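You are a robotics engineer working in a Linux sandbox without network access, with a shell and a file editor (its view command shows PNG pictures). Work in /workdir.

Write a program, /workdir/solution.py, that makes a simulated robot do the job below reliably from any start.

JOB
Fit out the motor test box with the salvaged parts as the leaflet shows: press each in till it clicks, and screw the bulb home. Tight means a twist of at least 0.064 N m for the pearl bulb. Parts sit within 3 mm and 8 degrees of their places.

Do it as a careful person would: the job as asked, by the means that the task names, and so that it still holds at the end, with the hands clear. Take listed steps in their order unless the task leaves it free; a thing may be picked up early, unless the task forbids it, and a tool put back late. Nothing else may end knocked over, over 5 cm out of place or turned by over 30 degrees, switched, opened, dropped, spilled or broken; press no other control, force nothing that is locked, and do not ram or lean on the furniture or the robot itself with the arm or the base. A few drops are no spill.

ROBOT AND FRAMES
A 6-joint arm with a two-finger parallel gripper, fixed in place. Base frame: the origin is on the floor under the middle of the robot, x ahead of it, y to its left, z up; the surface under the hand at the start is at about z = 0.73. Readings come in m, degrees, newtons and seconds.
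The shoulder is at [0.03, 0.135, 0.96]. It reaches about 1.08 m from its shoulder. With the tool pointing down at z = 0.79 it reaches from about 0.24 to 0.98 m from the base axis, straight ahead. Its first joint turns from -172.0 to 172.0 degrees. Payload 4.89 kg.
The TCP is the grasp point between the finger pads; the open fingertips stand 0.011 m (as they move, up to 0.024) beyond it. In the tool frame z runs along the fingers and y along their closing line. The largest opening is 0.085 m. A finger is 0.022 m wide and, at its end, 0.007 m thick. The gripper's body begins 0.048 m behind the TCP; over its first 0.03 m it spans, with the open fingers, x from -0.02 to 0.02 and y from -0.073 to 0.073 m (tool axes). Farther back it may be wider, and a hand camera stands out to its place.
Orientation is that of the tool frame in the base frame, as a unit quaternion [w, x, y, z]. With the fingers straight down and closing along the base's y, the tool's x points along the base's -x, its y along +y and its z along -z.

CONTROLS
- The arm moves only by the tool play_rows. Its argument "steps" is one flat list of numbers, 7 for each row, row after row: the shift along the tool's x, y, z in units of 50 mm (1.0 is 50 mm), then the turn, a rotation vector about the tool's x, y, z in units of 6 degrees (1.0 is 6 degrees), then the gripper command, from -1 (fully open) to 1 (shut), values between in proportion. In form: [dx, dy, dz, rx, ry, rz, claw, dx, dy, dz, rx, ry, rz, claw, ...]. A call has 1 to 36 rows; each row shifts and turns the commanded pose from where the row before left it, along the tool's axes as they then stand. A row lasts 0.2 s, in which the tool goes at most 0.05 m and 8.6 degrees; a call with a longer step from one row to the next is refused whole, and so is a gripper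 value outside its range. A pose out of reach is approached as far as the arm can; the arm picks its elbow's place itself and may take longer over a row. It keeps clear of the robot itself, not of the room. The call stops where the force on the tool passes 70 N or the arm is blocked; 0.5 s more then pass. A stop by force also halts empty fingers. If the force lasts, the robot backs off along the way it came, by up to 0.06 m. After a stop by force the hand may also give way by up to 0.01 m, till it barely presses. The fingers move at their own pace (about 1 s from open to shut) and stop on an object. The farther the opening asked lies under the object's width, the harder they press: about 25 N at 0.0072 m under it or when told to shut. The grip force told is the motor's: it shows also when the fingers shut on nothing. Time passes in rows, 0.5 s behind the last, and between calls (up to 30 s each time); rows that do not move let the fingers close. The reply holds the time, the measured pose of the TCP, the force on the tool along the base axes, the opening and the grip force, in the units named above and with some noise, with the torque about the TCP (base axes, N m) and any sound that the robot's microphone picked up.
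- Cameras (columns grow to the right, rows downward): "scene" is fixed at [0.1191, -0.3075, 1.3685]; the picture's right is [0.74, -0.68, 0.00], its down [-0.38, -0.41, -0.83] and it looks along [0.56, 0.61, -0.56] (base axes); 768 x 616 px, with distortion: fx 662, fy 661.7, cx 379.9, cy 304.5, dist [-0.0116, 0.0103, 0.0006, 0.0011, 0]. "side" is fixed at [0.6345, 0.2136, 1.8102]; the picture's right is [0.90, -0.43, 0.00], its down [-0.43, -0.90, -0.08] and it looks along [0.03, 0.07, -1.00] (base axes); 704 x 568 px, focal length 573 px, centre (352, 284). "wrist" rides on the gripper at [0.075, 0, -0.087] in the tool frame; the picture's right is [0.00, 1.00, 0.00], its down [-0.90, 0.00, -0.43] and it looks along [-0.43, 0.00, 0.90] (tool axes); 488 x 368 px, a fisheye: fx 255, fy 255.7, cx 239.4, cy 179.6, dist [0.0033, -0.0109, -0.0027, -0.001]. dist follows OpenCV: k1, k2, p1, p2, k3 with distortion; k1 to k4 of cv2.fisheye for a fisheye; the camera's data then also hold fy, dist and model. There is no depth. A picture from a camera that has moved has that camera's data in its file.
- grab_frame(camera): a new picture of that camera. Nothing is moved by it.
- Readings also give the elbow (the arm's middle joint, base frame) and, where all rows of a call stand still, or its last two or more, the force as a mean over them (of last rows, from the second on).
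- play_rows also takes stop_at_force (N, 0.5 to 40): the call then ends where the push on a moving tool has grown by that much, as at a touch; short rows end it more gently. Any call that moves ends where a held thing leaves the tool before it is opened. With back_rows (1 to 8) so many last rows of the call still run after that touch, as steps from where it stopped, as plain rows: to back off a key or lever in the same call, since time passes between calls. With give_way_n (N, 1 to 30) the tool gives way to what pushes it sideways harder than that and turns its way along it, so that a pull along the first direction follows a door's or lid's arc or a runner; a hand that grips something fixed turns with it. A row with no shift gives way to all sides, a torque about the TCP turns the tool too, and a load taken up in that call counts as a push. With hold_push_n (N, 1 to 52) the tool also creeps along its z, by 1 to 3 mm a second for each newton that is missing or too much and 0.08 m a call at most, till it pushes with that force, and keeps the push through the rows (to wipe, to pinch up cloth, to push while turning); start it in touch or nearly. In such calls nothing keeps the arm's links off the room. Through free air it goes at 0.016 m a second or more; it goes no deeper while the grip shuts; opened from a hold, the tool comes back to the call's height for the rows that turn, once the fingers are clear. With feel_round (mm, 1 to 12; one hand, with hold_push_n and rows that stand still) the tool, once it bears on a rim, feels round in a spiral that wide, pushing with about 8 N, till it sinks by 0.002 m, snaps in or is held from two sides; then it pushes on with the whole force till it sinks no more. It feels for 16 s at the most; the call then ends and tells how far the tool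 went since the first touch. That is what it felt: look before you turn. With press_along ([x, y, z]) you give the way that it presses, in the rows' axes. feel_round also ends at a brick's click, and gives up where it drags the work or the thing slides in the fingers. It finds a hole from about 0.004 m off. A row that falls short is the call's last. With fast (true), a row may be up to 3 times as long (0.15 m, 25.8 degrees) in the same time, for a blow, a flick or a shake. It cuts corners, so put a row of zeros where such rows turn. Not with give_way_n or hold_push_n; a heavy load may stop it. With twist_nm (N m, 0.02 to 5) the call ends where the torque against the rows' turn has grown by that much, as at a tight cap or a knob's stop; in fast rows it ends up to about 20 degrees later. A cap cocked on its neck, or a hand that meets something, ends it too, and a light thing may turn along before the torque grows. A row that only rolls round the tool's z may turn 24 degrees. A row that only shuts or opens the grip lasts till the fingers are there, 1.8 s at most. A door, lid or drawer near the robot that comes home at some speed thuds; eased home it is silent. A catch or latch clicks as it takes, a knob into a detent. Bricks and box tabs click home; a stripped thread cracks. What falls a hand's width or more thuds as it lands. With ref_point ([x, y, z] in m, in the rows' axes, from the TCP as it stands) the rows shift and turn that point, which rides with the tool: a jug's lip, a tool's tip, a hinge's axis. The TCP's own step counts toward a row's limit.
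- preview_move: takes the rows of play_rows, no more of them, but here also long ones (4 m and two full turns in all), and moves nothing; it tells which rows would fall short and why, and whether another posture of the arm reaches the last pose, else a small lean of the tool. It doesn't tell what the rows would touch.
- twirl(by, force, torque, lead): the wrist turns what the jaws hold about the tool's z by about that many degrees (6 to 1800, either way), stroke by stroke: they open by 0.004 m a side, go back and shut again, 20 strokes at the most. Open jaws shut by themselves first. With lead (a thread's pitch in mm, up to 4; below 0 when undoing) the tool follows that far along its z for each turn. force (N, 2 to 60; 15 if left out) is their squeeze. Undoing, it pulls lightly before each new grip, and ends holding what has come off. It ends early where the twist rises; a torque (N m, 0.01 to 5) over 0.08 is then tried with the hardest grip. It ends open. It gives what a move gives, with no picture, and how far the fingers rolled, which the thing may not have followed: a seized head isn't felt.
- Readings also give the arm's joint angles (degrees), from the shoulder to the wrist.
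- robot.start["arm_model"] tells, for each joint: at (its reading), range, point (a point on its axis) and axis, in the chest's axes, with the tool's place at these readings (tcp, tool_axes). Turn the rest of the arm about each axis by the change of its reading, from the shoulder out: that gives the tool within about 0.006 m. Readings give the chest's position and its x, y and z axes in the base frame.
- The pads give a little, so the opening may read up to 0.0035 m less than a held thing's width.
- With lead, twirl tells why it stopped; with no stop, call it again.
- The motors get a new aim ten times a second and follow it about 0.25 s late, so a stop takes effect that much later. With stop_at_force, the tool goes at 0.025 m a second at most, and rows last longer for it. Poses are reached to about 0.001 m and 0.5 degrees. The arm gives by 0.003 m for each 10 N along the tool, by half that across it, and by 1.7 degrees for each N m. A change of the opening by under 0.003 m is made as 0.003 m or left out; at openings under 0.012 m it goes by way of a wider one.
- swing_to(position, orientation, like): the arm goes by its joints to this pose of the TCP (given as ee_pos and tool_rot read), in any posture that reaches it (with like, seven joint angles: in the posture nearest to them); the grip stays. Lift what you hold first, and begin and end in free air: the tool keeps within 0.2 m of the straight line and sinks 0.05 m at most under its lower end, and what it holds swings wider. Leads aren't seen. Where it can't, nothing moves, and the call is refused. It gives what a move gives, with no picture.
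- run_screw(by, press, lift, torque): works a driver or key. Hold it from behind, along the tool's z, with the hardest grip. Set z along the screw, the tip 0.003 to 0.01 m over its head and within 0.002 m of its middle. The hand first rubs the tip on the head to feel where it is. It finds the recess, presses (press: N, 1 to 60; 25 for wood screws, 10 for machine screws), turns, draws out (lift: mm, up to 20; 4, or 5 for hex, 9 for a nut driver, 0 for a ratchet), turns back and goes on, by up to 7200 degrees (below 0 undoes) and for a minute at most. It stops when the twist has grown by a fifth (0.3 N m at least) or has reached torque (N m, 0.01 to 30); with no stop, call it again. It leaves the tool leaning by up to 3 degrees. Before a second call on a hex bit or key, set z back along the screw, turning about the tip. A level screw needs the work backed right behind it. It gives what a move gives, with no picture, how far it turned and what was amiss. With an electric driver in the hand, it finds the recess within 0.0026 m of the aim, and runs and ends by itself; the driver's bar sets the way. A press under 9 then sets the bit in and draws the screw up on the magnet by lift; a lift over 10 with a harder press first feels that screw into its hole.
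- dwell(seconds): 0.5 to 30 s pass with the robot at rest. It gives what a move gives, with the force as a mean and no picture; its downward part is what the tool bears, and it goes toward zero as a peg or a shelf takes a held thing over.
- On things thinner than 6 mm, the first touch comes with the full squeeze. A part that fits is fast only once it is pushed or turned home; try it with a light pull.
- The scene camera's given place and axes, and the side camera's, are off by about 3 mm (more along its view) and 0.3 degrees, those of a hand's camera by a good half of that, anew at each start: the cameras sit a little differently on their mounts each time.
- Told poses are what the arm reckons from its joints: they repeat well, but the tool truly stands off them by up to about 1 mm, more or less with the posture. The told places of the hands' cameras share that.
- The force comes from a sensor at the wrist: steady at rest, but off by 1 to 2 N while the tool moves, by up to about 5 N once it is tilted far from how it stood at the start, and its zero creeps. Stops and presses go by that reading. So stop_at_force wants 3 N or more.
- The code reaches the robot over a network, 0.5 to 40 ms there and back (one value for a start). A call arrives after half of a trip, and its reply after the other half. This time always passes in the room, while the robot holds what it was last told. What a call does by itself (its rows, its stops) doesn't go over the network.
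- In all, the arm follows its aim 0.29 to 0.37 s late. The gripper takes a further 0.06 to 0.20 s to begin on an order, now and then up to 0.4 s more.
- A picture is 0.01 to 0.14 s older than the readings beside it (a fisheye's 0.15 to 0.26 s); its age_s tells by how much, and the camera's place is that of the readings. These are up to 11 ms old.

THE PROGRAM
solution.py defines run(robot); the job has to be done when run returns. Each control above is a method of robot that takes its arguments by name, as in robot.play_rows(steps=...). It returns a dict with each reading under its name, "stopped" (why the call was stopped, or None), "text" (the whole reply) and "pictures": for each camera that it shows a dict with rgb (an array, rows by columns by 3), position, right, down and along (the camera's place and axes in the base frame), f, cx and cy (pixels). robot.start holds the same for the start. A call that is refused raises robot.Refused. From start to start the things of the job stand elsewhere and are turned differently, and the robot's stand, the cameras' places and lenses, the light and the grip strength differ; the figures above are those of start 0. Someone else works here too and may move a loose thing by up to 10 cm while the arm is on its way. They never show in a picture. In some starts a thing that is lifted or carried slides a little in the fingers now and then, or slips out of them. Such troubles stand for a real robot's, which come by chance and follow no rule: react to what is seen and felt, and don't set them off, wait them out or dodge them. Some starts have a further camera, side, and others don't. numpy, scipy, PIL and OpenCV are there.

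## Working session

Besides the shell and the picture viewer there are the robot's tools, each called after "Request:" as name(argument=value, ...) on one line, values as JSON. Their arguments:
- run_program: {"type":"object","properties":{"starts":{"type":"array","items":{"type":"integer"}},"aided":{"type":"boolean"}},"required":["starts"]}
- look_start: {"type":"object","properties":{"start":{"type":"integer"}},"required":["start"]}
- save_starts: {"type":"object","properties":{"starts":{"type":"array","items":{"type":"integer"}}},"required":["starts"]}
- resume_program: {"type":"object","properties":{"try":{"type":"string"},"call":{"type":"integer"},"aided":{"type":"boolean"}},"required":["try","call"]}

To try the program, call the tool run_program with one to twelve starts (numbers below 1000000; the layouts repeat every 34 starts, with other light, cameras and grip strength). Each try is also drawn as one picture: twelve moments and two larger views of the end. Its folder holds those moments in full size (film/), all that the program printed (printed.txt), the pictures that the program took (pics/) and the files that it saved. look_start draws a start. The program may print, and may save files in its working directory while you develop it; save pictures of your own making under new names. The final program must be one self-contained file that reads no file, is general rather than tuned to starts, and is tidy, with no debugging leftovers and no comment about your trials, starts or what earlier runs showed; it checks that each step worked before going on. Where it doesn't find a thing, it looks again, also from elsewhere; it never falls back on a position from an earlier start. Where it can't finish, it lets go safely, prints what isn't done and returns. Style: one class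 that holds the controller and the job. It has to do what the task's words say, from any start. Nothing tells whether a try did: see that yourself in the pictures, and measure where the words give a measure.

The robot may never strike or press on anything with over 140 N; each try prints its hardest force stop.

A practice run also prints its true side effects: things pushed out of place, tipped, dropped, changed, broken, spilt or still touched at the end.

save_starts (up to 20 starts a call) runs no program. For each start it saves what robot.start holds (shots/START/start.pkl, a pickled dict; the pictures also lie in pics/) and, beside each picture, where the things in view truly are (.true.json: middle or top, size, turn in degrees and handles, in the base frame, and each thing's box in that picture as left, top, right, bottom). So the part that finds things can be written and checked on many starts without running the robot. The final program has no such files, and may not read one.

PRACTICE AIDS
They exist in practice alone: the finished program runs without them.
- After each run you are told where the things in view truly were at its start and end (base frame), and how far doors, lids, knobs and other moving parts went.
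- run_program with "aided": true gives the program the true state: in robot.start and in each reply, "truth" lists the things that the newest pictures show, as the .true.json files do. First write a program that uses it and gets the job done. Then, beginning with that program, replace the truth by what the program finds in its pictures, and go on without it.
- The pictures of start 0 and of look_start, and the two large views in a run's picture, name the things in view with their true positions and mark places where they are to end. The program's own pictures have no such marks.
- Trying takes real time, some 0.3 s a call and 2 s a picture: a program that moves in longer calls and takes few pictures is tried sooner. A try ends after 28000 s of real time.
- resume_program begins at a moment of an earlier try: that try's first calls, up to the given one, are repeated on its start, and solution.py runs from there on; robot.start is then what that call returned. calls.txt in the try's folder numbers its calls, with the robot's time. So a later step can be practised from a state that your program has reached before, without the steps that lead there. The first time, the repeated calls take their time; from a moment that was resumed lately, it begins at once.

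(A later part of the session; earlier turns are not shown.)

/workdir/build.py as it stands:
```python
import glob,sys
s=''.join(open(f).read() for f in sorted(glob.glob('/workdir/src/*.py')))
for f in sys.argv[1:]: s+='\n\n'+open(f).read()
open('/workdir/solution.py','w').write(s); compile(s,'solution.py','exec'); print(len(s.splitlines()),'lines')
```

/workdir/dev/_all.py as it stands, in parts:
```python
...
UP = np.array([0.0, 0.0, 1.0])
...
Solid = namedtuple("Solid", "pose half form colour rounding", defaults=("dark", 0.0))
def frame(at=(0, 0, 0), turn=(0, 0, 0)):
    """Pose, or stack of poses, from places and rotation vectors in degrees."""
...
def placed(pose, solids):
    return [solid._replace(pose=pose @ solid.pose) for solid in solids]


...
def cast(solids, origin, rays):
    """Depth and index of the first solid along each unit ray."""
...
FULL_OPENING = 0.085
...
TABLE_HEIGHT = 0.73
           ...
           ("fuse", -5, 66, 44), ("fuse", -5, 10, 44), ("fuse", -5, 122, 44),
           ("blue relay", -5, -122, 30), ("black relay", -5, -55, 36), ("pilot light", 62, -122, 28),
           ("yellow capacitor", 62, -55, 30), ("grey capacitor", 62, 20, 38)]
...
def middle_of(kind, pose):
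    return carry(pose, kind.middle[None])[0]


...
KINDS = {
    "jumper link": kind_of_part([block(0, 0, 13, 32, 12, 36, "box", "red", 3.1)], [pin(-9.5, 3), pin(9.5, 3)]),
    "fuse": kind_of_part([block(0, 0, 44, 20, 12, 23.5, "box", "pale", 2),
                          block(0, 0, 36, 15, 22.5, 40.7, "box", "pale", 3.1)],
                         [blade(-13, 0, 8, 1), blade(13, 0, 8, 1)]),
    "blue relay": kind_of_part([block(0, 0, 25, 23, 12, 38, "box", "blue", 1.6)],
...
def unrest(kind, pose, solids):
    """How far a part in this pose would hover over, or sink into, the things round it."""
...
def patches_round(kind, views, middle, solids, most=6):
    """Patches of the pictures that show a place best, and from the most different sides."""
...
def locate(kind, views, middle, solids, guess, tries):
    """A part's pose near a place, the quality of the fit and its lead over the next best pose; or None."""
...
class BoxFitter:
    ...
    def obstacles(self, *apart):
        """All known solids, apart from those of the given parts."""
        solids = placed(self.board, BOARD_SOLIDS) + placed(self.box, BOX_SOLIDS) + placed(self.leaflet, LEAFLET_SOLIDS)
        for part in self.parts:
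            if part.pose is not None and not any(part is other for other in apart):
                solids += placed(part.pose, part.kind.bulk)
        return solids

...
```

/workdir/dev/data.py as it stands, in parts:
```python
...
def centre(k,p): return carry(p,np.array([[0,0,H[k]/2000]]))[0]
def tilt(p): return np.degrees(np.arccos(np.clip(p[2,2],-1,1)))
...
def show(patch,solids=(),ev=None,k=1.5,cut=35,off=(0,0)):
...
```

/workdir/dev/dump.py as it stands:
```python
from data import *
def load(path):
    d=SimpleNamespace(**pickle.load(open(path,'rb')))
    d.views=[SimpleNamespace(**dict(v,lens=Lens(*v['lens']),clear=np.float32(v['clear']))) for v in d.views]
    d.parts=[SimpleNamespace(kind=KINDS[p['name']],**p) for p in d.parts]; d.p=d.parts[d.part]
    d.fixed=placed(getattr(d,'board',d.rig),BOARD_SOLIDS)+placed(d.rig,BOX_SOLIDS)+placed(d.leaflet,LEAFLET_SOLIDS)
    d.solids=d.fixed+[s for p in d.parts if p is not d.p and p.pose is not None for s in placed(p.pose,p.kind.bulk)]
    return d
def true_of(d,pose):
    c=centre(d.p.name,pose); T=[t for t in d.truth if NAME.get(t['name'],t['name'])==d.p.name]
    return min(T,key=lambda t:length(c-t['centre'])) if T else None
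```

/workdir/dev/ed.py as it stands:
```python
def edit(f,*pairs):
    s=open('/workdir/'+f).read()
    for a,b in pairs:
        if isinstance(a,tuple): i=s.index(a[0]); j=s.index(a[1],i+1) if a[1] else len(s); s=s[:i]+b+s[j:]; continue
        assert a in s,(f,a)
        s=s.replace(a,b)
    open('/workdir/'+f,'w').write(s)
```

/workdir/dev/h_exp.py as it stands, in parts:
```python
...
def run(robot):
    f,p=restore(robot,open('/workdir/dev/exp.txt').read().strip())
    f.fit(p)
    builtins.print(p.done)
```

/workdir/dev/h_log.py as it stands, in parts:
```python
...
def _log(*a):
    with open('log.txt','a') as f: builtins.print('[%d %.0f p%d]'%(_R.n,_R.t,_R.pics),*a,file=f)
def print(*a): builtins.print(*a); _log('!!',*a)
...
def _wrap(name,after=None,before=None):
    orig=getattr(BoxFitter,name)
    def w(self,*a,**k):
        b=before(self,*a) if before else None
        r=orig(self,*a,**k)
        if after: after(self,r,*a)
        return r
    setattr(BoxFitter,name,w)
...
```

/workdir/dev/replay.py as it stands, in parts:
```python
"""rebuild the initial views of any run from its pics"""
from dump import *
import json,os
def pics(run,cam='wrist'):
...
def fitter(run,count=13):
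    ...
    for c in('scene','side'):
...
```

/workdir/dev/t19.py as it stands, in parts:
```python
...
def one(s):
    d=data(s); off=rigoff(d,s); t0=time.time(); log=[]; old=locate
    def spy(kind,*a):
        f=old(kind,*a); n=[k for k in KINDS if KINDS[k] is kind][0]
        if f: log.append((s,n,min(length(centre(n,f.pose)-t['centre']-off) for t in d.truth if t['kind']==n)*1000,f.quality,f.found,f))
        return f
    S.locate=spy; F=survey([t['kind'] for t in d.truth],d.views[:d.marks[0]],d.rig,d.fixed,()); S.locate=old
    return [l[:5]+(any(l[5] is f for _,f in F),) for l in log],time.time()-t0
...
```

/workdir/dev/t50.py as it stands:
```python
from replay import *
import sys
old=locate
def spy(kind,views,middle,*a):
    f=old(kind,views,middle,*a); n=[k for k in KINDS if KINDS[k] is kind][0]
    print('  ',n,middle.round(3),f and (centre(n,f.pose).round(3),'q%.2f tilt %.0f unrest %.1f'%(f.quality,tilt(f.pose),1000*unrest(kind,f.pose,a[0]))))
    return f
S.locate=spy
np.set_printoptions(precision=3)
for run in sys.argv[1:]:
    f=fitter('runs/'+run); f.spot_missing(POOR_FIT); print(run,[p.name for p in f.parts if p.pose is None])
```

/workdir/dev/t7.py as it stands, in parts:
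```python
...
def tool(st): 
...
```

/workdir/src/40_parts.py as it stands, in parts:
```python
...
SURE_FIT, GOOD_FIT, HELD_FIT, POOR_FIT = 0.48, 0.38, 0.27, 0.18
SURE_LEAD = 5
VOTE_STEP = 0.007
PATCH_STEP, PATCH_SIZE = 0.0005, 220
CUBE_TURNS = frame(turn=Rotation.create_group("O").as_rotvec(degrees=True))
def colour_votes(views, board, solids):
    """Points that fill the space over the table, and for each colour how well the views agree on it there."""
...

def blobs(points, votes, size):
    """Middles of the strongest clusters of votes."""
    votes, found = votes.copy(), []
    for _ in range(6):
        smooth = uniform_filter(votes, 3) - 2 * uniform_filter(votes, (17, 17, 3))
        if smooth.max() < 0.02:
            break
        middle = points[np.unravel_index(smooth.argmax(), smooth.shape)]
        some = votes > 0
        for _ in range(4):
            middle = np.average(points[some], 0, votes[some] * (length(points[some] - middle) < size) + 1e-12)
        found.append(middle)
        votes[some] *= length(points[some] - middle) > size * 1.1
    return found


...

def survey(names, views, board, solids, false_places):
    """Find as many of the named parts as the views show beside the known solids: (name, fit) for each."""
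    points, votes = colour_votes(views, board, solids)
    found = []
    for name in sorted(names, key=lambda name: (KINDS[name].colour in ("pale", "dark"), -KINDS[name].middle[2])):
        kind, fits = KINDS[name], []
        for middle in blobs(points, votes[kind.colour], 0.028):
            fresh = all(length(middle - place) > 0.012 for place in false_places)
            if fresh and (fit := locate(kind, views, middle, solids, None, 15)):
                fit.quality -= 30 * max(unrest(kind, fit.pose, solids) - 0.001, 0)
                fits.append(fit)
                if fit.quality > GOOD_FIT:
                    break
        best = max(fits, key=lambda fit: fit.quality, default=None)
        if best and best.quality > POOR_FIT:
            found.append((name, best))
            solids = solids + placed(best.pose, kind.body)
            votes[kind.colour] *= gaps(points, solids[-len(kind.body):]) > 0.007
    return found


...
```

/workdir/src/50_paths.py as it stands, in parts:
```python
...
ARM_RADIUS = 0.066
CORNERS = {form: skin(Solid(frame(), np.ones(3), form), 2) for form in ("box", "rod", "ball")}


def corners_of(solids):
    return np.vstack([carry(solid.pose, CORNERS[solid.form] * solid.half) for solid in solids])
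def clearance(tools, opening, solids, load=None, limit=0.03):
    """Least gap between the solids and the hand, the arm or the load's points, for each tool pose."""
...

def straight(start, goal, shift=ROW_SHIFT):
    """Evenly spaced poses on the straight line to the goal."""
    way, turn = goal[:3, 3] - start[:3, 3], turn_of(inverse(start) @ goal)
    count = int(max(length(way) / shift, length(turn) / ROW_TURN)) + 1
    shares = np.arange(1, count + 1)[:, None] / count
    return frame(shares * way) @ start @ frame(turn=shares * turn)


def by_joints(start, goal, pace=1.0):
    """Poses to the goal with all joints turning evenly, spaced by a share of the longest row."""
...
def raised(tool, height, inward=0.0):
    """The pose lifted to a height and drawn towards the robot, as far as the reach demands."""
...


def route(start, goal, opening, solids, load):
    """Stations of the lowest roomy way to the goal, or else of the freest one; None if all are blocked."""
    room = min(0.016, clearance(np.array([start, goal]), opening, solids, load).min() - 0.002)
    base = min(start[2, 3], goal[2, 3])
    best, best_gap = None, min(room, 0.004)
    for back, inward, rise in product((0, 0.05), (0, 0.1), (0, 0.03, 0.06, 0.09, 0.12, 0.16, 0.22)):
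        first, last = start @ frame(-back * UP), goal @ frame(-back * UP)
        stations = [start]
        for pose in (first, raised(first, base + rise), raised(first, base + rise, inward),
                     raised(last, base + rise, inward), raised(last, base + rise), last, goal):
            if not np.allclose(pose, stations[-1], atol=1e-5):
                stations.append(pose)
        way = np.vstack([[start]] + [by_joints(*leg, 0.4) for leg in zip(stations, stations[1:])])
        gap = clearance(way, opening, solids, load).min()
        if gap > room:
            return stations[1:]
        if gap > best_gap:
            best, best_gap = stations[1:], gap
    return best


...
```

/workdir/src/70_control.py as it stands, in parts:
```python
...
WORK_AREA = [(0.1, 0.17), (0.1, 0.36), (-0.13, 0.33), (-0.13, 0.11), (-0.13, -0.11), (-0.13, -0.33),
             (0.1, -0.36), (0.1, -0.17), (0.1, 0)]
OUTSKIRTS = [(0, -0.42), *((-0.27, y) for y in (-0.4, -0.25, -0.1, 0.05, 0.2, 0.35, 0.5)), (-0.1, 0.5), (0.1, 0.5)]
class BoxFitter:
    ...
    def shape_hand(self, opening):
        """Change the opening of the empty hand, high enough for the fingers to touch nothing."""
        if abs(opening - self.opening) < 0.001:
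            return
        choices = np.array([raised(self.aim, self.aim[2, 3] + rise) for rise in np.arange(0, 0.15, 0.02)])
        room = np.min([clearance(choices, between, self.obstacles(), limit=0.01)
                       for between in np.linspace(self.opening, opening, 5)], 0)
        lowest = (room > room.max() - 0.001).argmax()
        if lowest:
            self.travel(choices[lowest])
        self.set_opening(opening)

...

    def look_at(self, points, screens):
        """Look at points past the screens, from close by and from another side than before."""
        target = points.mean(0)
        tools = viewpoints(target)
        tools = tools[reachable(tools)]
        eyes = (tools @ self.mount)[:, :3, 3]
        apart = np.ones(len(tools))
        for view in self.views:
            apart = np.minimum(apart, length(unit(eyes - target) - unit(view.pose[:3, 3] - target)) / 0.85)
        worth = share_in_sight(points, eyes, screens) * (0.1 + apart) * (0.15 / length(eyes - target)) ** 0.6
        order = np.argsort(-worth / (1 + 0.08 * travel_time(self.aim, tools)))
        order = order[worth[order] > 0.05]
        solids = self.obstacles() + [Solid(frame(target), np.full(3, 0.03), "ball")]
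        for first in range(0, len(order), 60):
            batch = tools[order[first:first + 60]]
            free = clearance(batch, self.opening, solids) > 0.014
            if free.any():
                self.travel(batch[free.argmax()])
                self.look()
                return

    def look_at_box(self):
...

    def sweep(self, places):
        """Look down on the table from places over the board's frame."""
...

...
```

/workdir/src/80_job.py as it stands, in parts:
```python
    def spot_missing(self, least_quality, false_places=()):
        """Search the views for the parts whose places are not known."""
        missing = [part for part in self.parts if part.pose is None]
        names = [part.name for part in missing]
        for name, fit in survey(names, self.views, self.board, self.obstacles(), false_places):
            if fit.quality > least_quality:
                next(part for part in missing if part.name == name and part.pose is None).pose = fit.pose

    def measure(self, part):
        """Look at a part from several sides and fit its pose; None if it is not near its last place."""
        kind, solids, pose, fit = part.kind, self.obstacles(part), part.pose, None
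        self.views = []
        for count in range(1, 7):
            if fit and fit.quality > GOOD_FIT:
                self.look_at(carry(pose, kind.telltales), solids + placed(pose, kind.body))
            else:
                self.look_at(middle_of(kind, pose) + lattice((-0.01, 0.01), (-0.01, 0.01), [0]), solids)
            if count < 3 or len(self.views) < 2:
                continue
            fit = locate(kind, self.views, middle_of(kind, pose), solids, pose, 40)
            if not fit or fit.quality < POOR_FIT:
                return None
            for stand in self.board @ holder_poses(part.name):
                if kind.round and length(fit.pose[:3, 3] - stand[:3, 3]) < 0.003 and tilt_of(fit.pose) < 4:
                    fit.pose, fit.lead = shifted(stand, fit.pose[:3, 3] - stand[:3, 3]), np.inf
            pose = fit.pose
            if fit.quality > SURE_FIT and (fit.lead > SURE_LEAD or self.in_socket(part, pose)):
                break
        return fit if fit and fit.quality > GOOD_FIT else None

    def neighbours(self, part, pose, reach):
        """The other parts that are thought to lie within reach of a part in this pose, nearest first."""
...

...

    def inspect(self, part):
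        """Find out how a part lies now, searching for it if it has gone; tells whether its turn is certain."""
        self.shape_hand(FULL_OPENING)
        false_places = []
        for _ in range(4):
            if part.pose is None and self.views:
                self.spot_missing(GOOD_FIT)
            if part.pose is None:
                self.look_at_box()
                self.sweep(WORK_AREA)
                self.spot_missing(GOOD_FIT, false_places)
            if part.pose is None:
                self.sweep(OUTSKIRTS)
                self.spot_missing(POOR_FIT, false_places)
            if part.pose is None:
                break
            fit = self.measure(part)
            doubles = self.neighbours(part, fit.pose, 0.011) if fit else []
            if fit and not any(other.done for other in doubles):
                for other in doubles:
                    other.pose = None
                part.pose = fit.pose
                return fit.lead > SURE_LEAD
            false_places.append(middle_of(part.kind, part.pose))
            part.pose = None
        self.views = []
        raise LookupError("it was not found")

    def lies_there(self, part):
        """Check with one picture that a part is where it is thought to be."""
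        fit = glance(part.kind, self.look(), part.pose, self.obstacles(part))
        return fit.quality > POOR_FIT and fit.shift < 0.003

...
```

```bash
cd /workdir && export OMP_NUM_THREADS=1 OPENBLAS_NUM_THREADS=1 && cat > dev/t51.py <<'EOF'
from replay import *
f=fitter('runs/039_start127'); kind=KINDS['black relay']; sol=f.obstacles()
m=np.array([0.543,0.609,0.745])
P=patches_round(kind,f.views,m,sol); fit=locate(kind,f.views,m,sol,None,15)
print(len(P),[round(p.far,2) for p in P])
rows=[np.hstack([show(p,placed(fit.pose,kind.bulk),k=1.3) for p in P]),np.hstack([show(p,ev='dark',k=1.3) for p in P])]
cv2.imwrite('/tmp/a.png',np.vstack(rows))
for mm,t in((m,40),(np.array([.544,.616,.756]),15)):
    fit=locate(kind,f.views,mm,sol,None,t); print(centre('black relay',fit.pose),fit.quality,tilt(fit.pose),unrest(kind,fit.pose,sol))
d=load(sorted(glob.glob('runs/040_start127/meas_269.pkl'))[0]); print(d.p.name,middle_of(kind,d.p.pose),[t for t in d.truth if 'black' in t['name']])
EOF
python3 dev/t51.py; grep -n "missing" runs/040_start127/log.txt | head -4
```

```text
6 [np.float64(0.3), np.float64(0.33), np.float64(0.35), np.float64(0.37), np.float64(0.45), np.float64(0.48)]
[0.5435 0.6167 0.7414] 0.27451460765667024 88.93397557116086 0.00268951531493636
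[0.5429 0.6159 0.7535] 0.4174576604175648 57.83863477462047 0
black relay [-0.0816  0.4058  0.7455] [{'name': 'black relay', 'centre': [0.544, 0.616, 0.754], 'size': [0.029, 0.029, 0.04], 'yaw': 48.0, 'tilt': 55, 'foot_top_z': [0.73, 0.779]}]
4:[26 36 p13]   missing after survey ['black relay']
36:[118 242 p38]   missing after survey ['fuse', 'black relay']
38:[145 281 p51]   missing after survey ['fuse', 'black relay']
40:[165 306 p61]   missing after survey []
```

View /tmp/a.png

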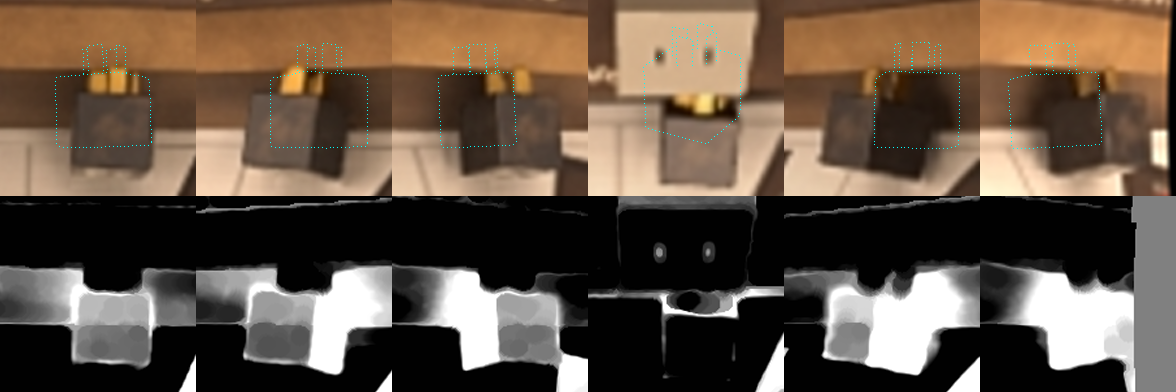

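```bash
cd /workdir && export OMP_NUM_THREADS=1 OPENBLAS_NUM_THREADS=1 && cat > /tmp/e2.py <<'EOF'
import sys; sys.path.insert(0,'/workdir/dev')
from ed import edit
edit('src/50_paths.py',
('''for form in ("box", "rod", "ball")}
''','''for form in ("box", "rod", "ball")}
# The space over the table that a loose part may take up, wherever someone has put it.
PART_LAYER = Solid(frame(TABLE_HEIGHT * UP), np.array([3, 3, 0.088]), "box")
'''),
('''def straight(start''','''def headroom(tools, opening):
    """How far the empty hand is above the layer of the loose parts, for each tool pose."""
    return clearance(tools, opening, [PART_LAYER], limit=1)


def straight(start'''),
(('''def route(''','''            if not np.allclose(pose, stations'''),
'''def route(start, goal, opening, solids, load):
    """Stations of the lowest roomy way to the goal, or else of the freest one; None if all are blocked.

    A load is carried low, so that it cannot fall far; the empty hand crosses above all loose parts.
    """
    ends = np.array([start, goal])
    room = min(0.016, clearance(ends, opening, solids, load).min() - 0.002)
    base = max(ends[:, 2, 3].min(), (ends[:, 2, 3] - headroom(ends, opening)).max() if load is None else 0)
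    best, best_gap = None, min(room, 0.004)
    for back, inward, rise in product((0, 0.05), (0, 0.1), (0, 0.03, 0.06, 0.09, 0.12, 0.16, 0.22)):
        first, last = ends @ frame(-back * UP)
        crossing = raised(first, base + rise, inward), raised(last, base + rise, inward)
        if load is None and headroom(by_joints(*crossing), opening).min() < -0.001:
            continue
        stations = [start]
        for pose in (first, raised(first, base + rise), *crossing, raised(last, base + rise), last, goal):
'''))
edit('src/40_parts.py',
('''VOTE_STEP = 0.007
''','''VOTE_STEP, BLOB_SIZE = 0.007, 0.028
'''),
('def blobs(points, votes, size):','def blobs(points, votes):'),
('middle) < size) + 1e-12','middle) < BLOB_SIZE) + 1e-12'),
('> size * 1.1','> BLOB_SIZE * 1.1'),
('def survey(names, views, board, solids, false_places):','def survey(names, views, board, solids):'),
(('''        for middle in blobs(points''','''                fit.quality -='''),
'''        for middle in blobs(points, votes[kind.colour]):
            too_low = max(kind.body[0].half.min() + 0.008 - cast(solids, middle, -UP)[0], 0)
            if fit := locate(kind, views, middle + too_low * UP, solids, None, 15):
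'''))
edit('src/70_control.py',
('''        room = np.min([clearance(choices, between, self.obstacles(), limit=0.01)
''','''        room = np.min([clearance(choices, between, self.obstacles() + [PART_LAYER], limit=0.01)
'''),
('''    def look_at(self, points, screens):
        """Look at points past the screens, from close by and from another side than before."""
''','''    def look_at(self, points, screens, low=False):
        """Look at points past the screens, from close by and from another side than before.

        Only a low look takes the hand down among the parts.
        """
'''),
('''            free = clearance(batch, self.opening, solids) > 0.014
''','''            free = (clearance(batch, self.opening, solids) > 0.014) & (low | (headroom(batch, self.opening) > 0))
'''))
edit('src/80_job.py',
('def spot_missing(self, least_quality, false_places=()):','def spot_missing(self, least_quality):'),
('''        names = [part.name for part in missing]
        for name, fit in survey(names, self.views, self.board, self.obstacles(), false_places):
''','''        for name, fit in survey([part.name for part in missing], self.views, self.board, self.obstacles()):
'''),
('for count in range(1, 7):','for count in range(1, 8):'),
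('solids + placed(pose, kind.body))\n            else','solids + placed(pose, kind.body), low=True)\n            else'),
(('''    def inspect(self, part):''','''    def lies_there'''),
'''    def guesses(self, part):
        """Poses in which a part may lie, or None where a search has shown none: where it was last, near there,
        in the work area, round about it, and at last wherever its colour shows."""
        yield part.pose
        if self.views:
            self.spot_missing(GOOD_FIT)
            yield part.pose
        self.look_at_box()
        overview = self.views
        for places, least_quality in ((WORK_AREA, GOOD_FIT), (OUTSKIRTS, POOR_FIT)):
            self.views = overview
            self.sweep(places)
            self.spot_missing(least_quality)
            yield part.pose
        points, votes = colour_votes(overview, self.board, self.obstacles())
        for middle in blobs(points, votes[part.kind.colour]):
            yield frame(middle - part.kind.middle)

    def inspect(self, part):
        """Find out how a part lies now, searching for it if it has gone; tells whether its turn is certain."""
        self.shape_hand(FULL_OPENING)
        for guess in self.guesses(part):
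            part.pose = guess
            fit = None if guess is None else self.measure(part)
            doubles = self.neighbours(part, fit.pose, 0.011) if fit else []
            if fit and not any(other.done for other in doubles):
                for other in doubles:
                    other.pose = None
                part.pose = fit.pose
                return fit.lead > SURE_LEAD
            part.pose = None
        self.views = []
        raise LookupError("it was not found")

'''))
EOF
python3 /tmp/e2.py && python3 build.py && sed -i 's/d.fixed,())/d.fixed)/' dev/t19.py && python3 dev/t50.py 039_start127 | grep -v "bulb\|fuse" && time python3 dev/t19.py | cut -c1-260
```

```text
1923 lines
   yellow capacitor [0.598 0.381 0.762] (array([0.599, 0.381, 0.754]), 'q0.59 tilt 90 unrest 0.0')
   pilot light [0.259 0.505 0.768] (array([0.26 , 0.505, 0.765]), 'q0.56 tilt 0 unrest 0.0')
   blue relay [0.625 0.271 0.769] (array([0.627, 0.272, 0.761]), 'q0.53 tilt 0 unrest 0.0')
   jumper link [0.266 0.616 0.766] (array([0.266, 0.616, 0.759]), 'q0.57 tilt 0 unrest 0.0')
   jumper link [0.552 0.236 0.766] (array([0.552, 0.236, 0.76 ]), 'q0.56 tilt 0 unrest 0.0')
   grey capacitor [0.726 0.298 0.766] (array([0.718, 0.313, 0.744]), 'q0.21 tilt 79 unrest 13.7')
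   grey capacitor [0.329 0.823 0.781] (array([0.329, 0.824, 0.764]), 'q0.52 tilt 0 unrest 0.0')
   black relay [-0.039  0.791  0.821] None
   black relay [0.543 0.609 0.751] (array([0.545, 0.618, 0.743]), 'q0.27 tilt 68 unrest 4.7')
   black relay [0.478 0.853 0.819] (array([0.489, 0.856, 0.81 ]), 'q0.18 tilt 119 unrest 28.0')
   black relay [0.86  0.547 0.769] (array([0.859, 0.549, 0.76 ]), 'q0.13 tilt 41 unrest 7.4')
   black relay [0.508 0.892 0.779] (array([0.501, 0.882, 0.779]), 'q0.14 tilt 27 unrest 25.9')
   black relay [0.872 0.578 0.751] None
039_start127 ['black relay']
time 27.28213419633753 45.24050521850586
jumper link 68 good q [0.32 0.43 0.49] found [20. 26. 38.] false 0 [] | chosen bad []
fuse 100 good q [0.39 0.44 0.51] found [28. 45. 69.] false 28 [(0.26, 46), (0.26, 44), (0.26, 44), (0.26, 44)] | chosen bad [(20, 12, 0.33), (25, 3, 0.34)]
blue relay 34 good q [0.38 0.45 0.49] found [33. 37. 47.] false 0 [] | chosen bad []
black relay 32 good q [0.44 0.48 0.52] found [52. 61. 69.] false 8 [(0.27, 25), (0.22, 11), (0.18, 9), (0.17, 8)] | chosen bad [(1, 7, 0.28)]
pilot light 34 good q [0.43 0.47 0.51] found [26. 29. 47.] false 0 [] | chosen bad []
yellow capacitor 34 good q [0.4  0.43 0.46] found [44. 45. 52.] false 0 [] | chosen bad []
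grey capacitor 34 good q [0.44 0.46 0.5 ] found [31. 40. 54.] false 77 [(0.29, 36), (0.29, 36), (0.28, 35), (0.28, 31)] | chosen bad []
bulb 34 good q [0.42 0.48 0.53] found [48. 63. 81.] false 56 [(0.25, 24), (0.25, 24), (0.24, 35), (0.23, 39)] | chosen bad []
real	7m49.848s
user	14m57.100s
sys	0m1.655s
```

```bash
cd /workdir && export OMP_NUM_THREADS=1 OPENBLAS_NUM_THREADS=1 && cat > /tmp/e3.py <<'EOF'
import sys; sys.path.insert(0,'/workdir/dev')
from ed import edit
edit('src/40_parts.py',
(('''        for middle in blobs(points''','''                fit.quality -='''),
'''        for rise, middle in product((0, 0.012), blobs(points, votes[kind.colour])):  # A shadow draws a blob down.
            if fit := locate(kind, views, middle + rise * UP, solids, None, 15):
'''))
EOF
python3 /tmp/e3.py && python3 build.py && python3 dev/t50.py 039_start127 040_start127 | grep "black\|start"; cat >> dev/h_log.py <<'EOF'
def _low(f,r,*a):
    h=headroom(f.tool[None],f.opening)[0]
    if h<-.002: _log('     low view %.0f'%(h*1000))
_wrap('look_at',_low)
EOF
python3 build.py dev/h_log.py
```

```text
1922 lines
   black relay [-0.039  0.791  0.821] None
   black relay [0.543 0.609 0.745] (array([0.543, 0.615, 0.73 ]), 'q0.22 tilt 65 unrest 18.2')
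   black relay [0.478 0.853 0.819] (array([0.489, 0.856, 0.81 ]), 'q0.18 tilt 119 unrest 28.0')
   black relay [0.86  0.547 0.769] (array([0.859, 0.549, 0.76 ]), 'q0.13 tilt 41 unrest 7.4')
   black relay [0.508 0.892 0.779] (array([0.501, 0.882, 0.779]), 'q0.14 tilt 27 unrest 25.9')
   black relay [0.872 0.578 0.744] None
   black relay [-0.039  0.791  0.833] None
   black relay [0.543 0.609 0.757] (array([0.543, 0.616, 0.753]), 'q0.41 tilt 58 unrest 0.0')
039_start127 []
   black relay [-0.038  0.791  0.821] None
   black relay [0.476 0.852 0.821] (array([0.49 , 0.854, 0.812]), 'q0.17 tilt 122 unrest 26.0')
   black relay [0.543 0.61  0.745] (array([0.545, 0.62 , 0.739]), 'q0.30 tilt 70 unrest 6.0')
   black relay [0.858 0.543 0.771] (array([0.86 , 0.549, 0.759]), 'q0.14 tilt 39 unrest 6.5')
   black relay [0.509 0.892 0.779] (array([0.503, 0.88 , 0.778]), 'q0.15 tilt 30 unrest 25.3')
   black relay [0.872 0.576 0.744] None
   black relay [-0.038  0.791  0.833] None
   black relay [0.476 0.852 0.833] (array([0.473, 0.858, 0.819]), 'q0.14 tilt 52 unrest 28.0')
   black relay [0.543 0.61  0.757] (array([0.543, 0.616, 0.753]), 'q0.41 tilt 59 unrest 0.0')
040_start127 []
2002 lines
```

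Request:
run_program(starts=[127,126,101,135,114,100,106,119], aided=true)

```text
start 127: the program ran to its end; ended at 914 s after 421 calls; force stops 0; side effects: none; picture: runs/041_start127/film.png
truly, at the start (base frame, m): porcelain fuse middle [0.677, 0.473, 0.743], turned -111.0 degrees; porcelain fuse middle [0.116, 0.532, 0.74], turned -116.0 degrees; porcelain fuse middle [0.722, 0.296, 0.752], turned -143.0 degrees; black relay middle [0.544, 0.616, 0.754], turned 47.0 degrees; blue relay middle [0.627, 0.271, 0.761], turned -154.0 degrees; grey capacitor middle [0.33, 0.824, 0.764], turned 73.0 degrees; yellow capacitor middle [0.599, 0.38, 0.755], turned -44.0 degrees; green pilot light middle [0.26, 0.505, 0.765], turned 160.0 degrees; red jumper link middle [0.267, 0.616, 0.76], turned -39.0 degrees; red jumper link middle [0.552, 0.235, 0.76], turned 46.0 degrees; pearl bulb middle [0.394, 0.713, 0.778], turned -81.0 degrees; motor test box middle [0.46, 0.488, 0.773], turned -45.0 degrees; fittings board middle [0.453, 0.481, 0.745], turned -45.0 degrees; leaflet middle [0.643, 0.672, 0.863], turned -45.0 degrees
truly, at the end (base frame, m): porcelain fuse middle [0.449, 0.492, 0.799], turned 135.0 degrees; porcelain fuse middle [0.37, 0.571, 0.799], turned 135.0 degrees; porcelain fuse middle [0.41, 0.531, 0.799], turned -45.0 degrees; black relay middle [0.495, 0.446, 0.799], turned -45.0 degrees; blue relay middle [0.543, 0.399, 0.798], turned -44.0 degrees; grey capacitor middle [0.489, 0.546, 0.813], turned -45.0 degrees; yellow capacitor middle [0.542, 0.493, 0.807], turned -46.0 degrees; green pilot light middle [0.59, 0.446, 0.802], turned 135.0 degrees; red jumper link middle [0.345, 0.506, 0.797], turned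 -45.0 degrees; red jumper link middle [0.474, 0.378, 0.797], turned -45.0 degrees; pearl bulb middle [0.429, 0.606, 0.82], turned -37.0 degrees; motor test box middle [0.46, 0.488, 0.773], turned -45.0 degrees; fittings board middle [0.453, 0.481, 0.745], turned -45.0 degrees; leaflet middle [0.644, 0.672, 0.863], turned -45.0 degrees
All parts are home and the bulb is tight.
sim 914 real 908 cpu 91 mem 440

start 126: the program ran to its end; ended at 854 s after 386 calls; force stops 0; side effects: none; picture: runs/041_start126/film.png
truly, at the start (base frame, m): porcelain fuse middle [0.662, 0.081, 0.752], turned -110.0 degrees; porcelain fuse middle [0.544, 0.498, 0.742], turned 5.0 degrees; porcelain fuse middle [0.721, -0.02, 0.764], turned -77.0 degrees; black relay middle [0.678, 0.479, 0.762], turned 169.0 degrees; blue relay middle [0.846, -0.105, 0.742], turned 0.0 degrees; grey capacitor middle [0.674, 0.535, 0.776], turned -158.0 degrees; yellow capacitor middle [0.866, 0.078, 0.751], turned -102.0 degrees; green pilot light middle [0.588, 0.434, 0.765], turned -179.0 degrees; red jumper link middle [0.751, 0.574, 0.748], turned -56.0 degrees; red jumper link middle [0.63, -0.004, 0.76], turned 96.0 degrees; pearl bulb middle [0.8, 0.485, 0.778], turned -90.0 degrees
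truly, at the end (base frame, m): porcelain fuse middle [0.716, 0.336, 0.799], turned -90.0 degrees; porcelain fuse middle [0.715, 0.392, 0.799], turned 90.0 degrees; porcelain fuse middle [0.716, 0.28, 0.799], turned -90.0 degrees; black relay middle [0.715, 0.215, 0.799], turned -90.0 degrees; blue relay middle [0.715, 0.148, 0.798], turned -90.0 degrees; grey capacitor middle [0.782, 0.29, 0.813], turned 91.0 degrees; yellow capacitor middle [0.782, 0.215, 0.807], turned -88.0 degrees; green pilot light middle [0.782, 0.148, 0.802], turned 90.0 degrees; red jumper link middle [0.652, 0.364, 0.797], turned -90.0 degrees; red jumper link middle [0.652, 0.182, 0.797], turned -90.0 degrees; pearl bulb middle [0.782, 0.375, 0.82], turned -90.0 degrees; motor test box middle [0.72, 0.27, 0.773], turned -90.0 degrees; fittings board middle [0.71, 0.27, 0.745], turned -90.0 degrees; leaflet middle [0.982, 0.278, 0.863], turned -89.0 degrees
All parts are home and the bulb is tight.
sim 854 real 833 cpu 80 mem 324

start 101: the program ran to its end; ended at 928 s after 431 calls; force stops 0; side effects: none; picture: runs/041_start101/film.png
truly, at the start (base frame, m): porcelain fuse middle [0.558, -0.229, 0.752], turned -68.0 degrees; porcelain fuse middle [0.488, 0.192, 0.755], turned 4.0 degrees; porcelain fuse middle [0.804, -0.337, 0.752], turned -94.0 degrees; black relay middle [0.61, 0.185, 0.764], turned -90.0 degrees; blue relay middle [0.653, -0.306, 0.761], turned -141.0 degrees; grey capacitor middle [0.808, 0.223, 0.747], turned 50.0 degrees; yellow capacitor middle [0.774, -0.2, 0.753], turned 91.0 degrees; green pilot light middle [0.488, 0.115, 0.765], turned 176.0 degrees; red jumper link middle [0.575, 0.241, 0.76], turned -135.0 degrees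; red jumper link middle [0.473, -0.028, 0.76], turned 100.0 degrees; pearl bulb middle [0.7, 0.185, 0.778], turned -90.0 degrees
truly, at the end (base frame, m): porcelain fuse middle [0.616, 0.036, 0.799], turned -90.0 degrees; porcelain fuse middle [0.616, -0.02, 0.799], turned -90.0 degrees; porcelain fuse middle [0.616, 0.092, 0.799], turned -90.0 degrees; black relay middle [0.616, -0.085, 0.799], turned -90.0 degrees; blue relay middle [0.616, -0.152, 0.798], turned -89.0 degrees; grey capacitor middle [0.683, -0.01, 0.813], turned 90.0 degrees; yellow capacitor middle [0.683, -0.085, 0.807], turned 89.0 degrees; green pilot light middle [0.683, -0.152, 0.802], turned 90.0 degrees; red jumper link middle [0.553, 0.064, 0.797], turned 90.0 degrees; red jumper link middle [0.553, -0.118, 0.797], turned 90.0 degrees; pearl bulb middle [0.683, 0.075, 0.82], turned -90.0 degrees; motor test box middle [0.621, -0.03, 0.773], turned -90.0 degrees; fittings board middle [0.61, -0.03, 0.745], turned -90.0 degrees; leaflet middle [0.88, -0.03, 0.863], turned -90.0 degrees
All parts are home and the bulb is tight.
sim 928 real 904 cpu 81 mem 340

start 135: the program ran to its end; ended at 1475 s after 679 calls; force stops 0; side effects: none; picture: runs/041_start135/film.png
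truly, at the start (base frame, m): porcelain fuse middle [0.558, -0.229, 0.752], turned -68.0 degrees; porcelain fuse middle [0.488, 0.192, 0.755], turned 4.0 degrees; porcelain fuse middle [0.804, -0.337, 0.752], turned -94.0 degrees; black relay middle [0.61, 0.185, 0.764], turned -90.0 degrees; blue relay middle [0.653, -0.306, 0.761], turned -141.0 degrees; grey capacitor middle [0.808, 0.223, 0.747], turned 50.0 degrees; yellow capacitor middle [0.774, -0.2, 0.753], turned 91.0 degrees; green pilot light middle [0.488, 0.115, 0.765], turned 176.0 degrees; red jumper link middle [0.575, 0.241, 0.76], turned -135.0 degrees; red jumper link middle [0.473, -0.028, 0.76], turned 100.0 degrees; pearl bulb middle [0.7, 0.185, 0.778], turned -90.0 degrees; motor test box middle [0.62, -0.03, 0.773], turned -90.0 degrees; fittings board middle [0.61, -0.03, 0.745], turned -90.0 degrees; leaflet middle [0.88, -0.03, 0.863], turned -90.0 degrees
truly, at the end (base frame, m): porcelain fuse middle [0.615, 0.036, 0.799], turned 90.0 degrees; porcelain fuse middle [0.616, -0.02, 0.799], turned -90.0 degrees; porcelain fuse middle [0.615, 0.092, 0.799], turned 90.0 degrees; black relay middle [0.616, -0.085, 0.799], turned -90.0 degrees; blue relay middle [0.616, -0.152, 0.798], turned -90.0 degrees; grey capacitor middle [0.683, -0.01, 0.813], turned 91.0 degrees; yellow capacitor middle [0.398, -0.396, 0.743], turned 46.0 degrees; green pilot light middle [0.683, -0.152, 0.802], turned 90.0 degrees; red jumper link middle [0.552, 0.064, 0.797], turned 90.0 degrees; red jumper link middle [0.553, -0.118, 0.797], turned 90.0 degrees; pearl bulb middle [0.682, 0.075, 0.82], turned -90.0 degrees; motor test box middle [0.62, -0.03, 0.773], turned -90.0 degrees; fittings board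 middle [0.61, -0.03, 0.745], turned -90.0 degrees; leaflet middle [0.88, -0.03, 0.863], turned -90.0 degrees
fuse: it has turned between the fingers
yellow capacitor: the fingers met something
yellow capacitor: the fingers met something
yellow capacitor: the fingers met something
yellow capacitor: the fingers met something
yellow capacitor: the fingers met something
yellow capacitor: the fingers met something
grey capacitor: there is no free way
Not done: yellow capacitor
sim 1475 real 1225 cpu 159 mem 346

start 114: the program ran to its end; ended at 954 s after 459 calls; force stops 0; side effects: none; picture: runs/041_start114/film.png
truly, at the start (base frame, m): porcelain fuse middle [0.66, 0.155, 0.764], turned -90.0 degrees; porcelain fuse middle [0.509, 0.489, 0.751], turned 14.0 degrees; porcelain fuse middle [0.774, -0.04, 0.74], turned 39.0 degrees; black relay middle [0.66, 0.585, 0.764], turned -90.0 degrees; blue relay middle [0.63, 0.062, 0.761], turned -130.0 degrees; grey capacitor middle [0.707, 0.684, 0.759], turned -55.0 degrees; yellow capacitor middle [0.723, 0.145, 0.77], turned 59.0 degrees; green pilot light middle [0.489, 0.607, 0.753], turned 169.0 degrees; red jumper link middle [0.625, 0.639, 0.76], turned -72.0 degrees; red jumper link middle [0.473, 0.11, 0.736], turned 102.0 degrees; pearl bulb middle [0.75, 0.585, 0.778], turned -90.0 degrees; motor test box middle [0.67, 0.37, 0.773], turned -90.0 degrees
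truly, at the end (base frame, m): porcelain fuse middle [0.666, 0.437, 0.799], turned -90.0 degrees; porcelain fuse middle [0.665, 0.381, 0.799], turned 90.0 degrees; porcelain fuse middle [0.666, 0.493, 0.8], turned 90.0 degrees; black relay middle [0.665, 0.316, 0.799], turned -90.0 degrees; blue relay middle [0.665, 0.248, 0.798], turned -90.0 degrees; grey capacitor middle [0.732, 0.39, 0.813], turned -89.0 degrees; yellow capacitor middle [0.732, 0.316, 0.807], turned -88.0 degrees; green pilot light middle [0.732, 0.248, 0.802], turned 90.0 degrees; red jumper link middle [0.602, 0.283, 0.797], turned -90.0 degrees; red jumper link middle [0.602, 0.465, 0.797], turned -90.0 degrees; pearl bulb middle [0.732, 0.475, 0.82], turned -90.0 degrees; motor test box middle [0.67, 0.371, 0.773], turned -90.0 degrees; fittings board middle [0.66, 0.37, 0.745], turned -90.0 degrees; leaflet middle [0.918, 0.369, 0.863], turned -90.0 degrees
All parts are home and the bulb is tight.
sim 954 real 899 cpu 91 mem 327

start 100: the program ran to its end; ended at 931 s after 439 calls; force stops 0; side effects: none; picture: runs/041_start100/film.png
truly, at the start (base frame, m): porcelain fuse middle [0.572, 0.157, 0.765], turned -90.0 degrees; porcelain fuse middle [0.564, 0.595, 0.752], turned 61.0 degrees; porcelain fuse middle [0.736, -0.009, 0.74], turned -32.0 degrees; black relay middle [0.61, 0.585, 0.764], turned -90.0 degrees; blue relay middle [0.595, 0.108, 0.761], turned 99.0 degrees; grey capacitor middle [0.771, 0.744, 0.747], turned -15.0 degrees; yellow capacitor middle [0.747, 0.175, 0.77], turned 134.0 degrees; green pilot light middle [0.43, 0.595, 0.753], turned 90.0 degrees; red jumper link middle [0.566, 0.72, 0.736], turned 31.0 degrees; red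 jumper link middle [0.551, 0.053, 0.76], turned -143.0 degrees; pearl bulb middle [0.7, 0.585, 0.778], turned -90.0 degrees; motor test box middle [0.62, 0.37, 0.773], turned -90.0 degrees; fittings board middle [0.61, 0.37, 0.745], turned -90.0 degrees
truly, at the end (base frame, m): porcelain fuse middle [0.615, 0.381, 0.8], turned -90.0 degrees; porcelain fuse middle [0.615, 0.437, 0.8], turned 90.0 degrees; porcelain fuse middle [0.615, 0.493, 0.8], turned 90.0 degrees; black relay middle [0.615, 0.316, 0.799], turned -90.0 degrees; blue relay middle [0.615, 0.249, 0.798], turned -90.0 degrees; grey capacitor middle [0.682, 0.391, 0.813], turned -90.0 degrees; yellow capacitor middle [0.682, 0.316, 0.807], turned -88.0 degrees; green pilot light middle [0.682, 0.249, 0.802], turned -90.0 degrees; red jumper link middle [0.552, 0.465, 0.797], turned -91.0 degrees; red jumper link middle [0.552, 0.283, 0.797], turned 90.0 degrees; pearl bulb middle [0.682, 0.476, 0.82], turned -90.0 degrees; motor test box middle [0.62, 0.371, 0.773], turned -90.0 degrees; fittings board middle [0.609, 0.371, 0.745], turned -90.0 degrees; leaflet middle [0.881, 0.396, 0.863], turned -90.0 degrees
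All parts are home and the bulb is tight.
sim 931 real 885 cpu 89 mem 337

start 106: the program ran to its end; ended at 1183 s after 555 calls; force stops 0; side effects: none; picture: runs/041_start106/film.png
truly, at the start (base frame, m): porcelain fuse middle [0.61, 0.155, 0.764], turned -90.0 degrees; porcelain fuse middle [0.615, 0.728, 0.75], turned 66.0 degrees; porcelain fuse middle [0.783, 0.128, 0.74], turned 13.0 degrees; black relay middle [0.61, 0.585, 0.764], turned -90.0 degrees; blue relay middle [0.686, 0.031, 0.749], turned -22.0 degrees; grey capacitor middle [0.769, 0.69, 0.764], turned 107.0 degrees; yellow capacitor middle [0.7, 0.155, 0.772], turned 0.0 degrees; green pilot light middle [0.477, 0.412, 0.765], turned 100.0 degrees; red jumper link middle [0.69, 0.625, 0.748], turned 0.0 degrees; red jumper link middle [0.445, 0.255, 0.748], turned -131.0 degrees; pearl bulb middle [0.663, 0.576, 0.778], turned 87.0 degrees; motor test box middle [0.62, 0.37, 0.773], turned -90.0 degrees; fittings board middle [0.61, 0.37, 0.745], turned -90.0 degrees
truly, at the end (base frame, m): porcelain fuse middle [0.616, 0.436, 0.799], turned -90.0 degrees; porcelain fuse middle [0.616, 0.38, 0.8], turned -90.0 degrees; porcelain fuse middle [0.616, 0.492, 0.799], turned 90.0 degrees; black relay middle [0.616, 0.315, 0.799], turned -90.0 degrees; blue relay middle [0.616, 0.248, 0.798], turned -90.0 degrees; grey capacitor middle [0.683, 0.39, 0.813], turned 91.0 degrees; yellow capacitor middle [0.682, 0.315, 0.807], turned -90.0 degrees; green pilot light middle [0.683, 0.248, 0.802], turned -90.0 degrees; red jumper link middle [0.553, 0.282, 0.797], turned 90.0 degrees; red jumper link middle [0.553, 0.464, 0.797], turned -90.0 degrees;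 pearl bulb middle [0.683, 0.475, 0.82], turned 82.0 degrees; motor test box middle [0.621, 0.37, 0.773], turned -90.0 degrees; fittings board middle [0.61, 0.37, 0.745], turned -90.0 degrees; leaflet middle [0.878, 0.381, 0.863], turned -91.0 degrees
blue relay: it slipped out of the fingers
grey capacitor: it has turned between the fingers
All parts are home and the bulb is tight.
sim 1183 real 1077 cpu 94 mem 332

start 119: the program ran to its end; ended at 706 s after 337 calls; force stops 0; side effects: none; picture: runs/041_start119/film.png
truly, at the start (base frame, m): porcelain fuse middle [0.757, 0.215, 0.75], turned 4.0 degrees; porcelain fuse middle [0.397, 0.703, 0.74], turned -27.0 degrees; porcelain fuse middle [0.766, 0.108, 0.75], turned -171.0 degrees; black relay middle [0.639, 0.645, 0.763], turned -161.0 degrees; blue relay middle [0.584, 0.024, 0.742], turned 24.0 degrees; grey capacitor middle [0.561, 0.672, 0.759], turned -35.0 degrees; yellow capacitor middle [0.684, 0.236, 0.765], turned -164.0 degrees; green pilot light middle [0.455, 0.602, 0.753], turned 41.0 degrees; red jumper link middle [0.761, 0.755, 0.748], turned 59.0 degrees; red jumper link middle [0.486, 0.262, 0.76], turned -143.0 degrees; pearl bulb middle [0.7, 0.635, 0.778], turned -90.0 degrees
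truly, at the end (base frame, m): porcelain fuse middle [0.615, 0.487, 0.799], turned -90.0 degrees; porcelain fuse middle [0.615, 0.543, 0.8], turned -90.0 degrees; porcelain fuse middle [0.615, 0.431, 0.799], turned 90.0 degrees; black relay middle [0.615, 0.366, 0.799], turned -90.0 degrees; blue relay middle [0.615, 0.299, 0.798], turned -90.0 degrees; grey capacitor middle [0.682, 0.441, 0.813], turned 90.0 degrees; yellow capacitor middle [0.682, 0.366, 0.807], turned 88.0 degrees; green pilot light middle [0.682, 0.299, 0.802], turned -90.0 degrees; red jumper link middle [0.552, 0.333, 0.797], turned -90.0 degrees; red jumper link middle [0.552, 0.515, 0.797], turned 90.0 degrees; pearl bulb middle [0.682, 0.526, 0.82], turned -90.0 degrees; motor test box middle [0.62, 0.421, 0.773], turned -90.0 degrees; fittings board middle [0.61, 0.42, 0.745], turned -90.0 degrees; leaflet middle [0.88, 0.42, 0.863], turned -90.0 degrees
All parts are home and the bulb is tight.
sim 706 real 713 cpu 62 mem 331
```

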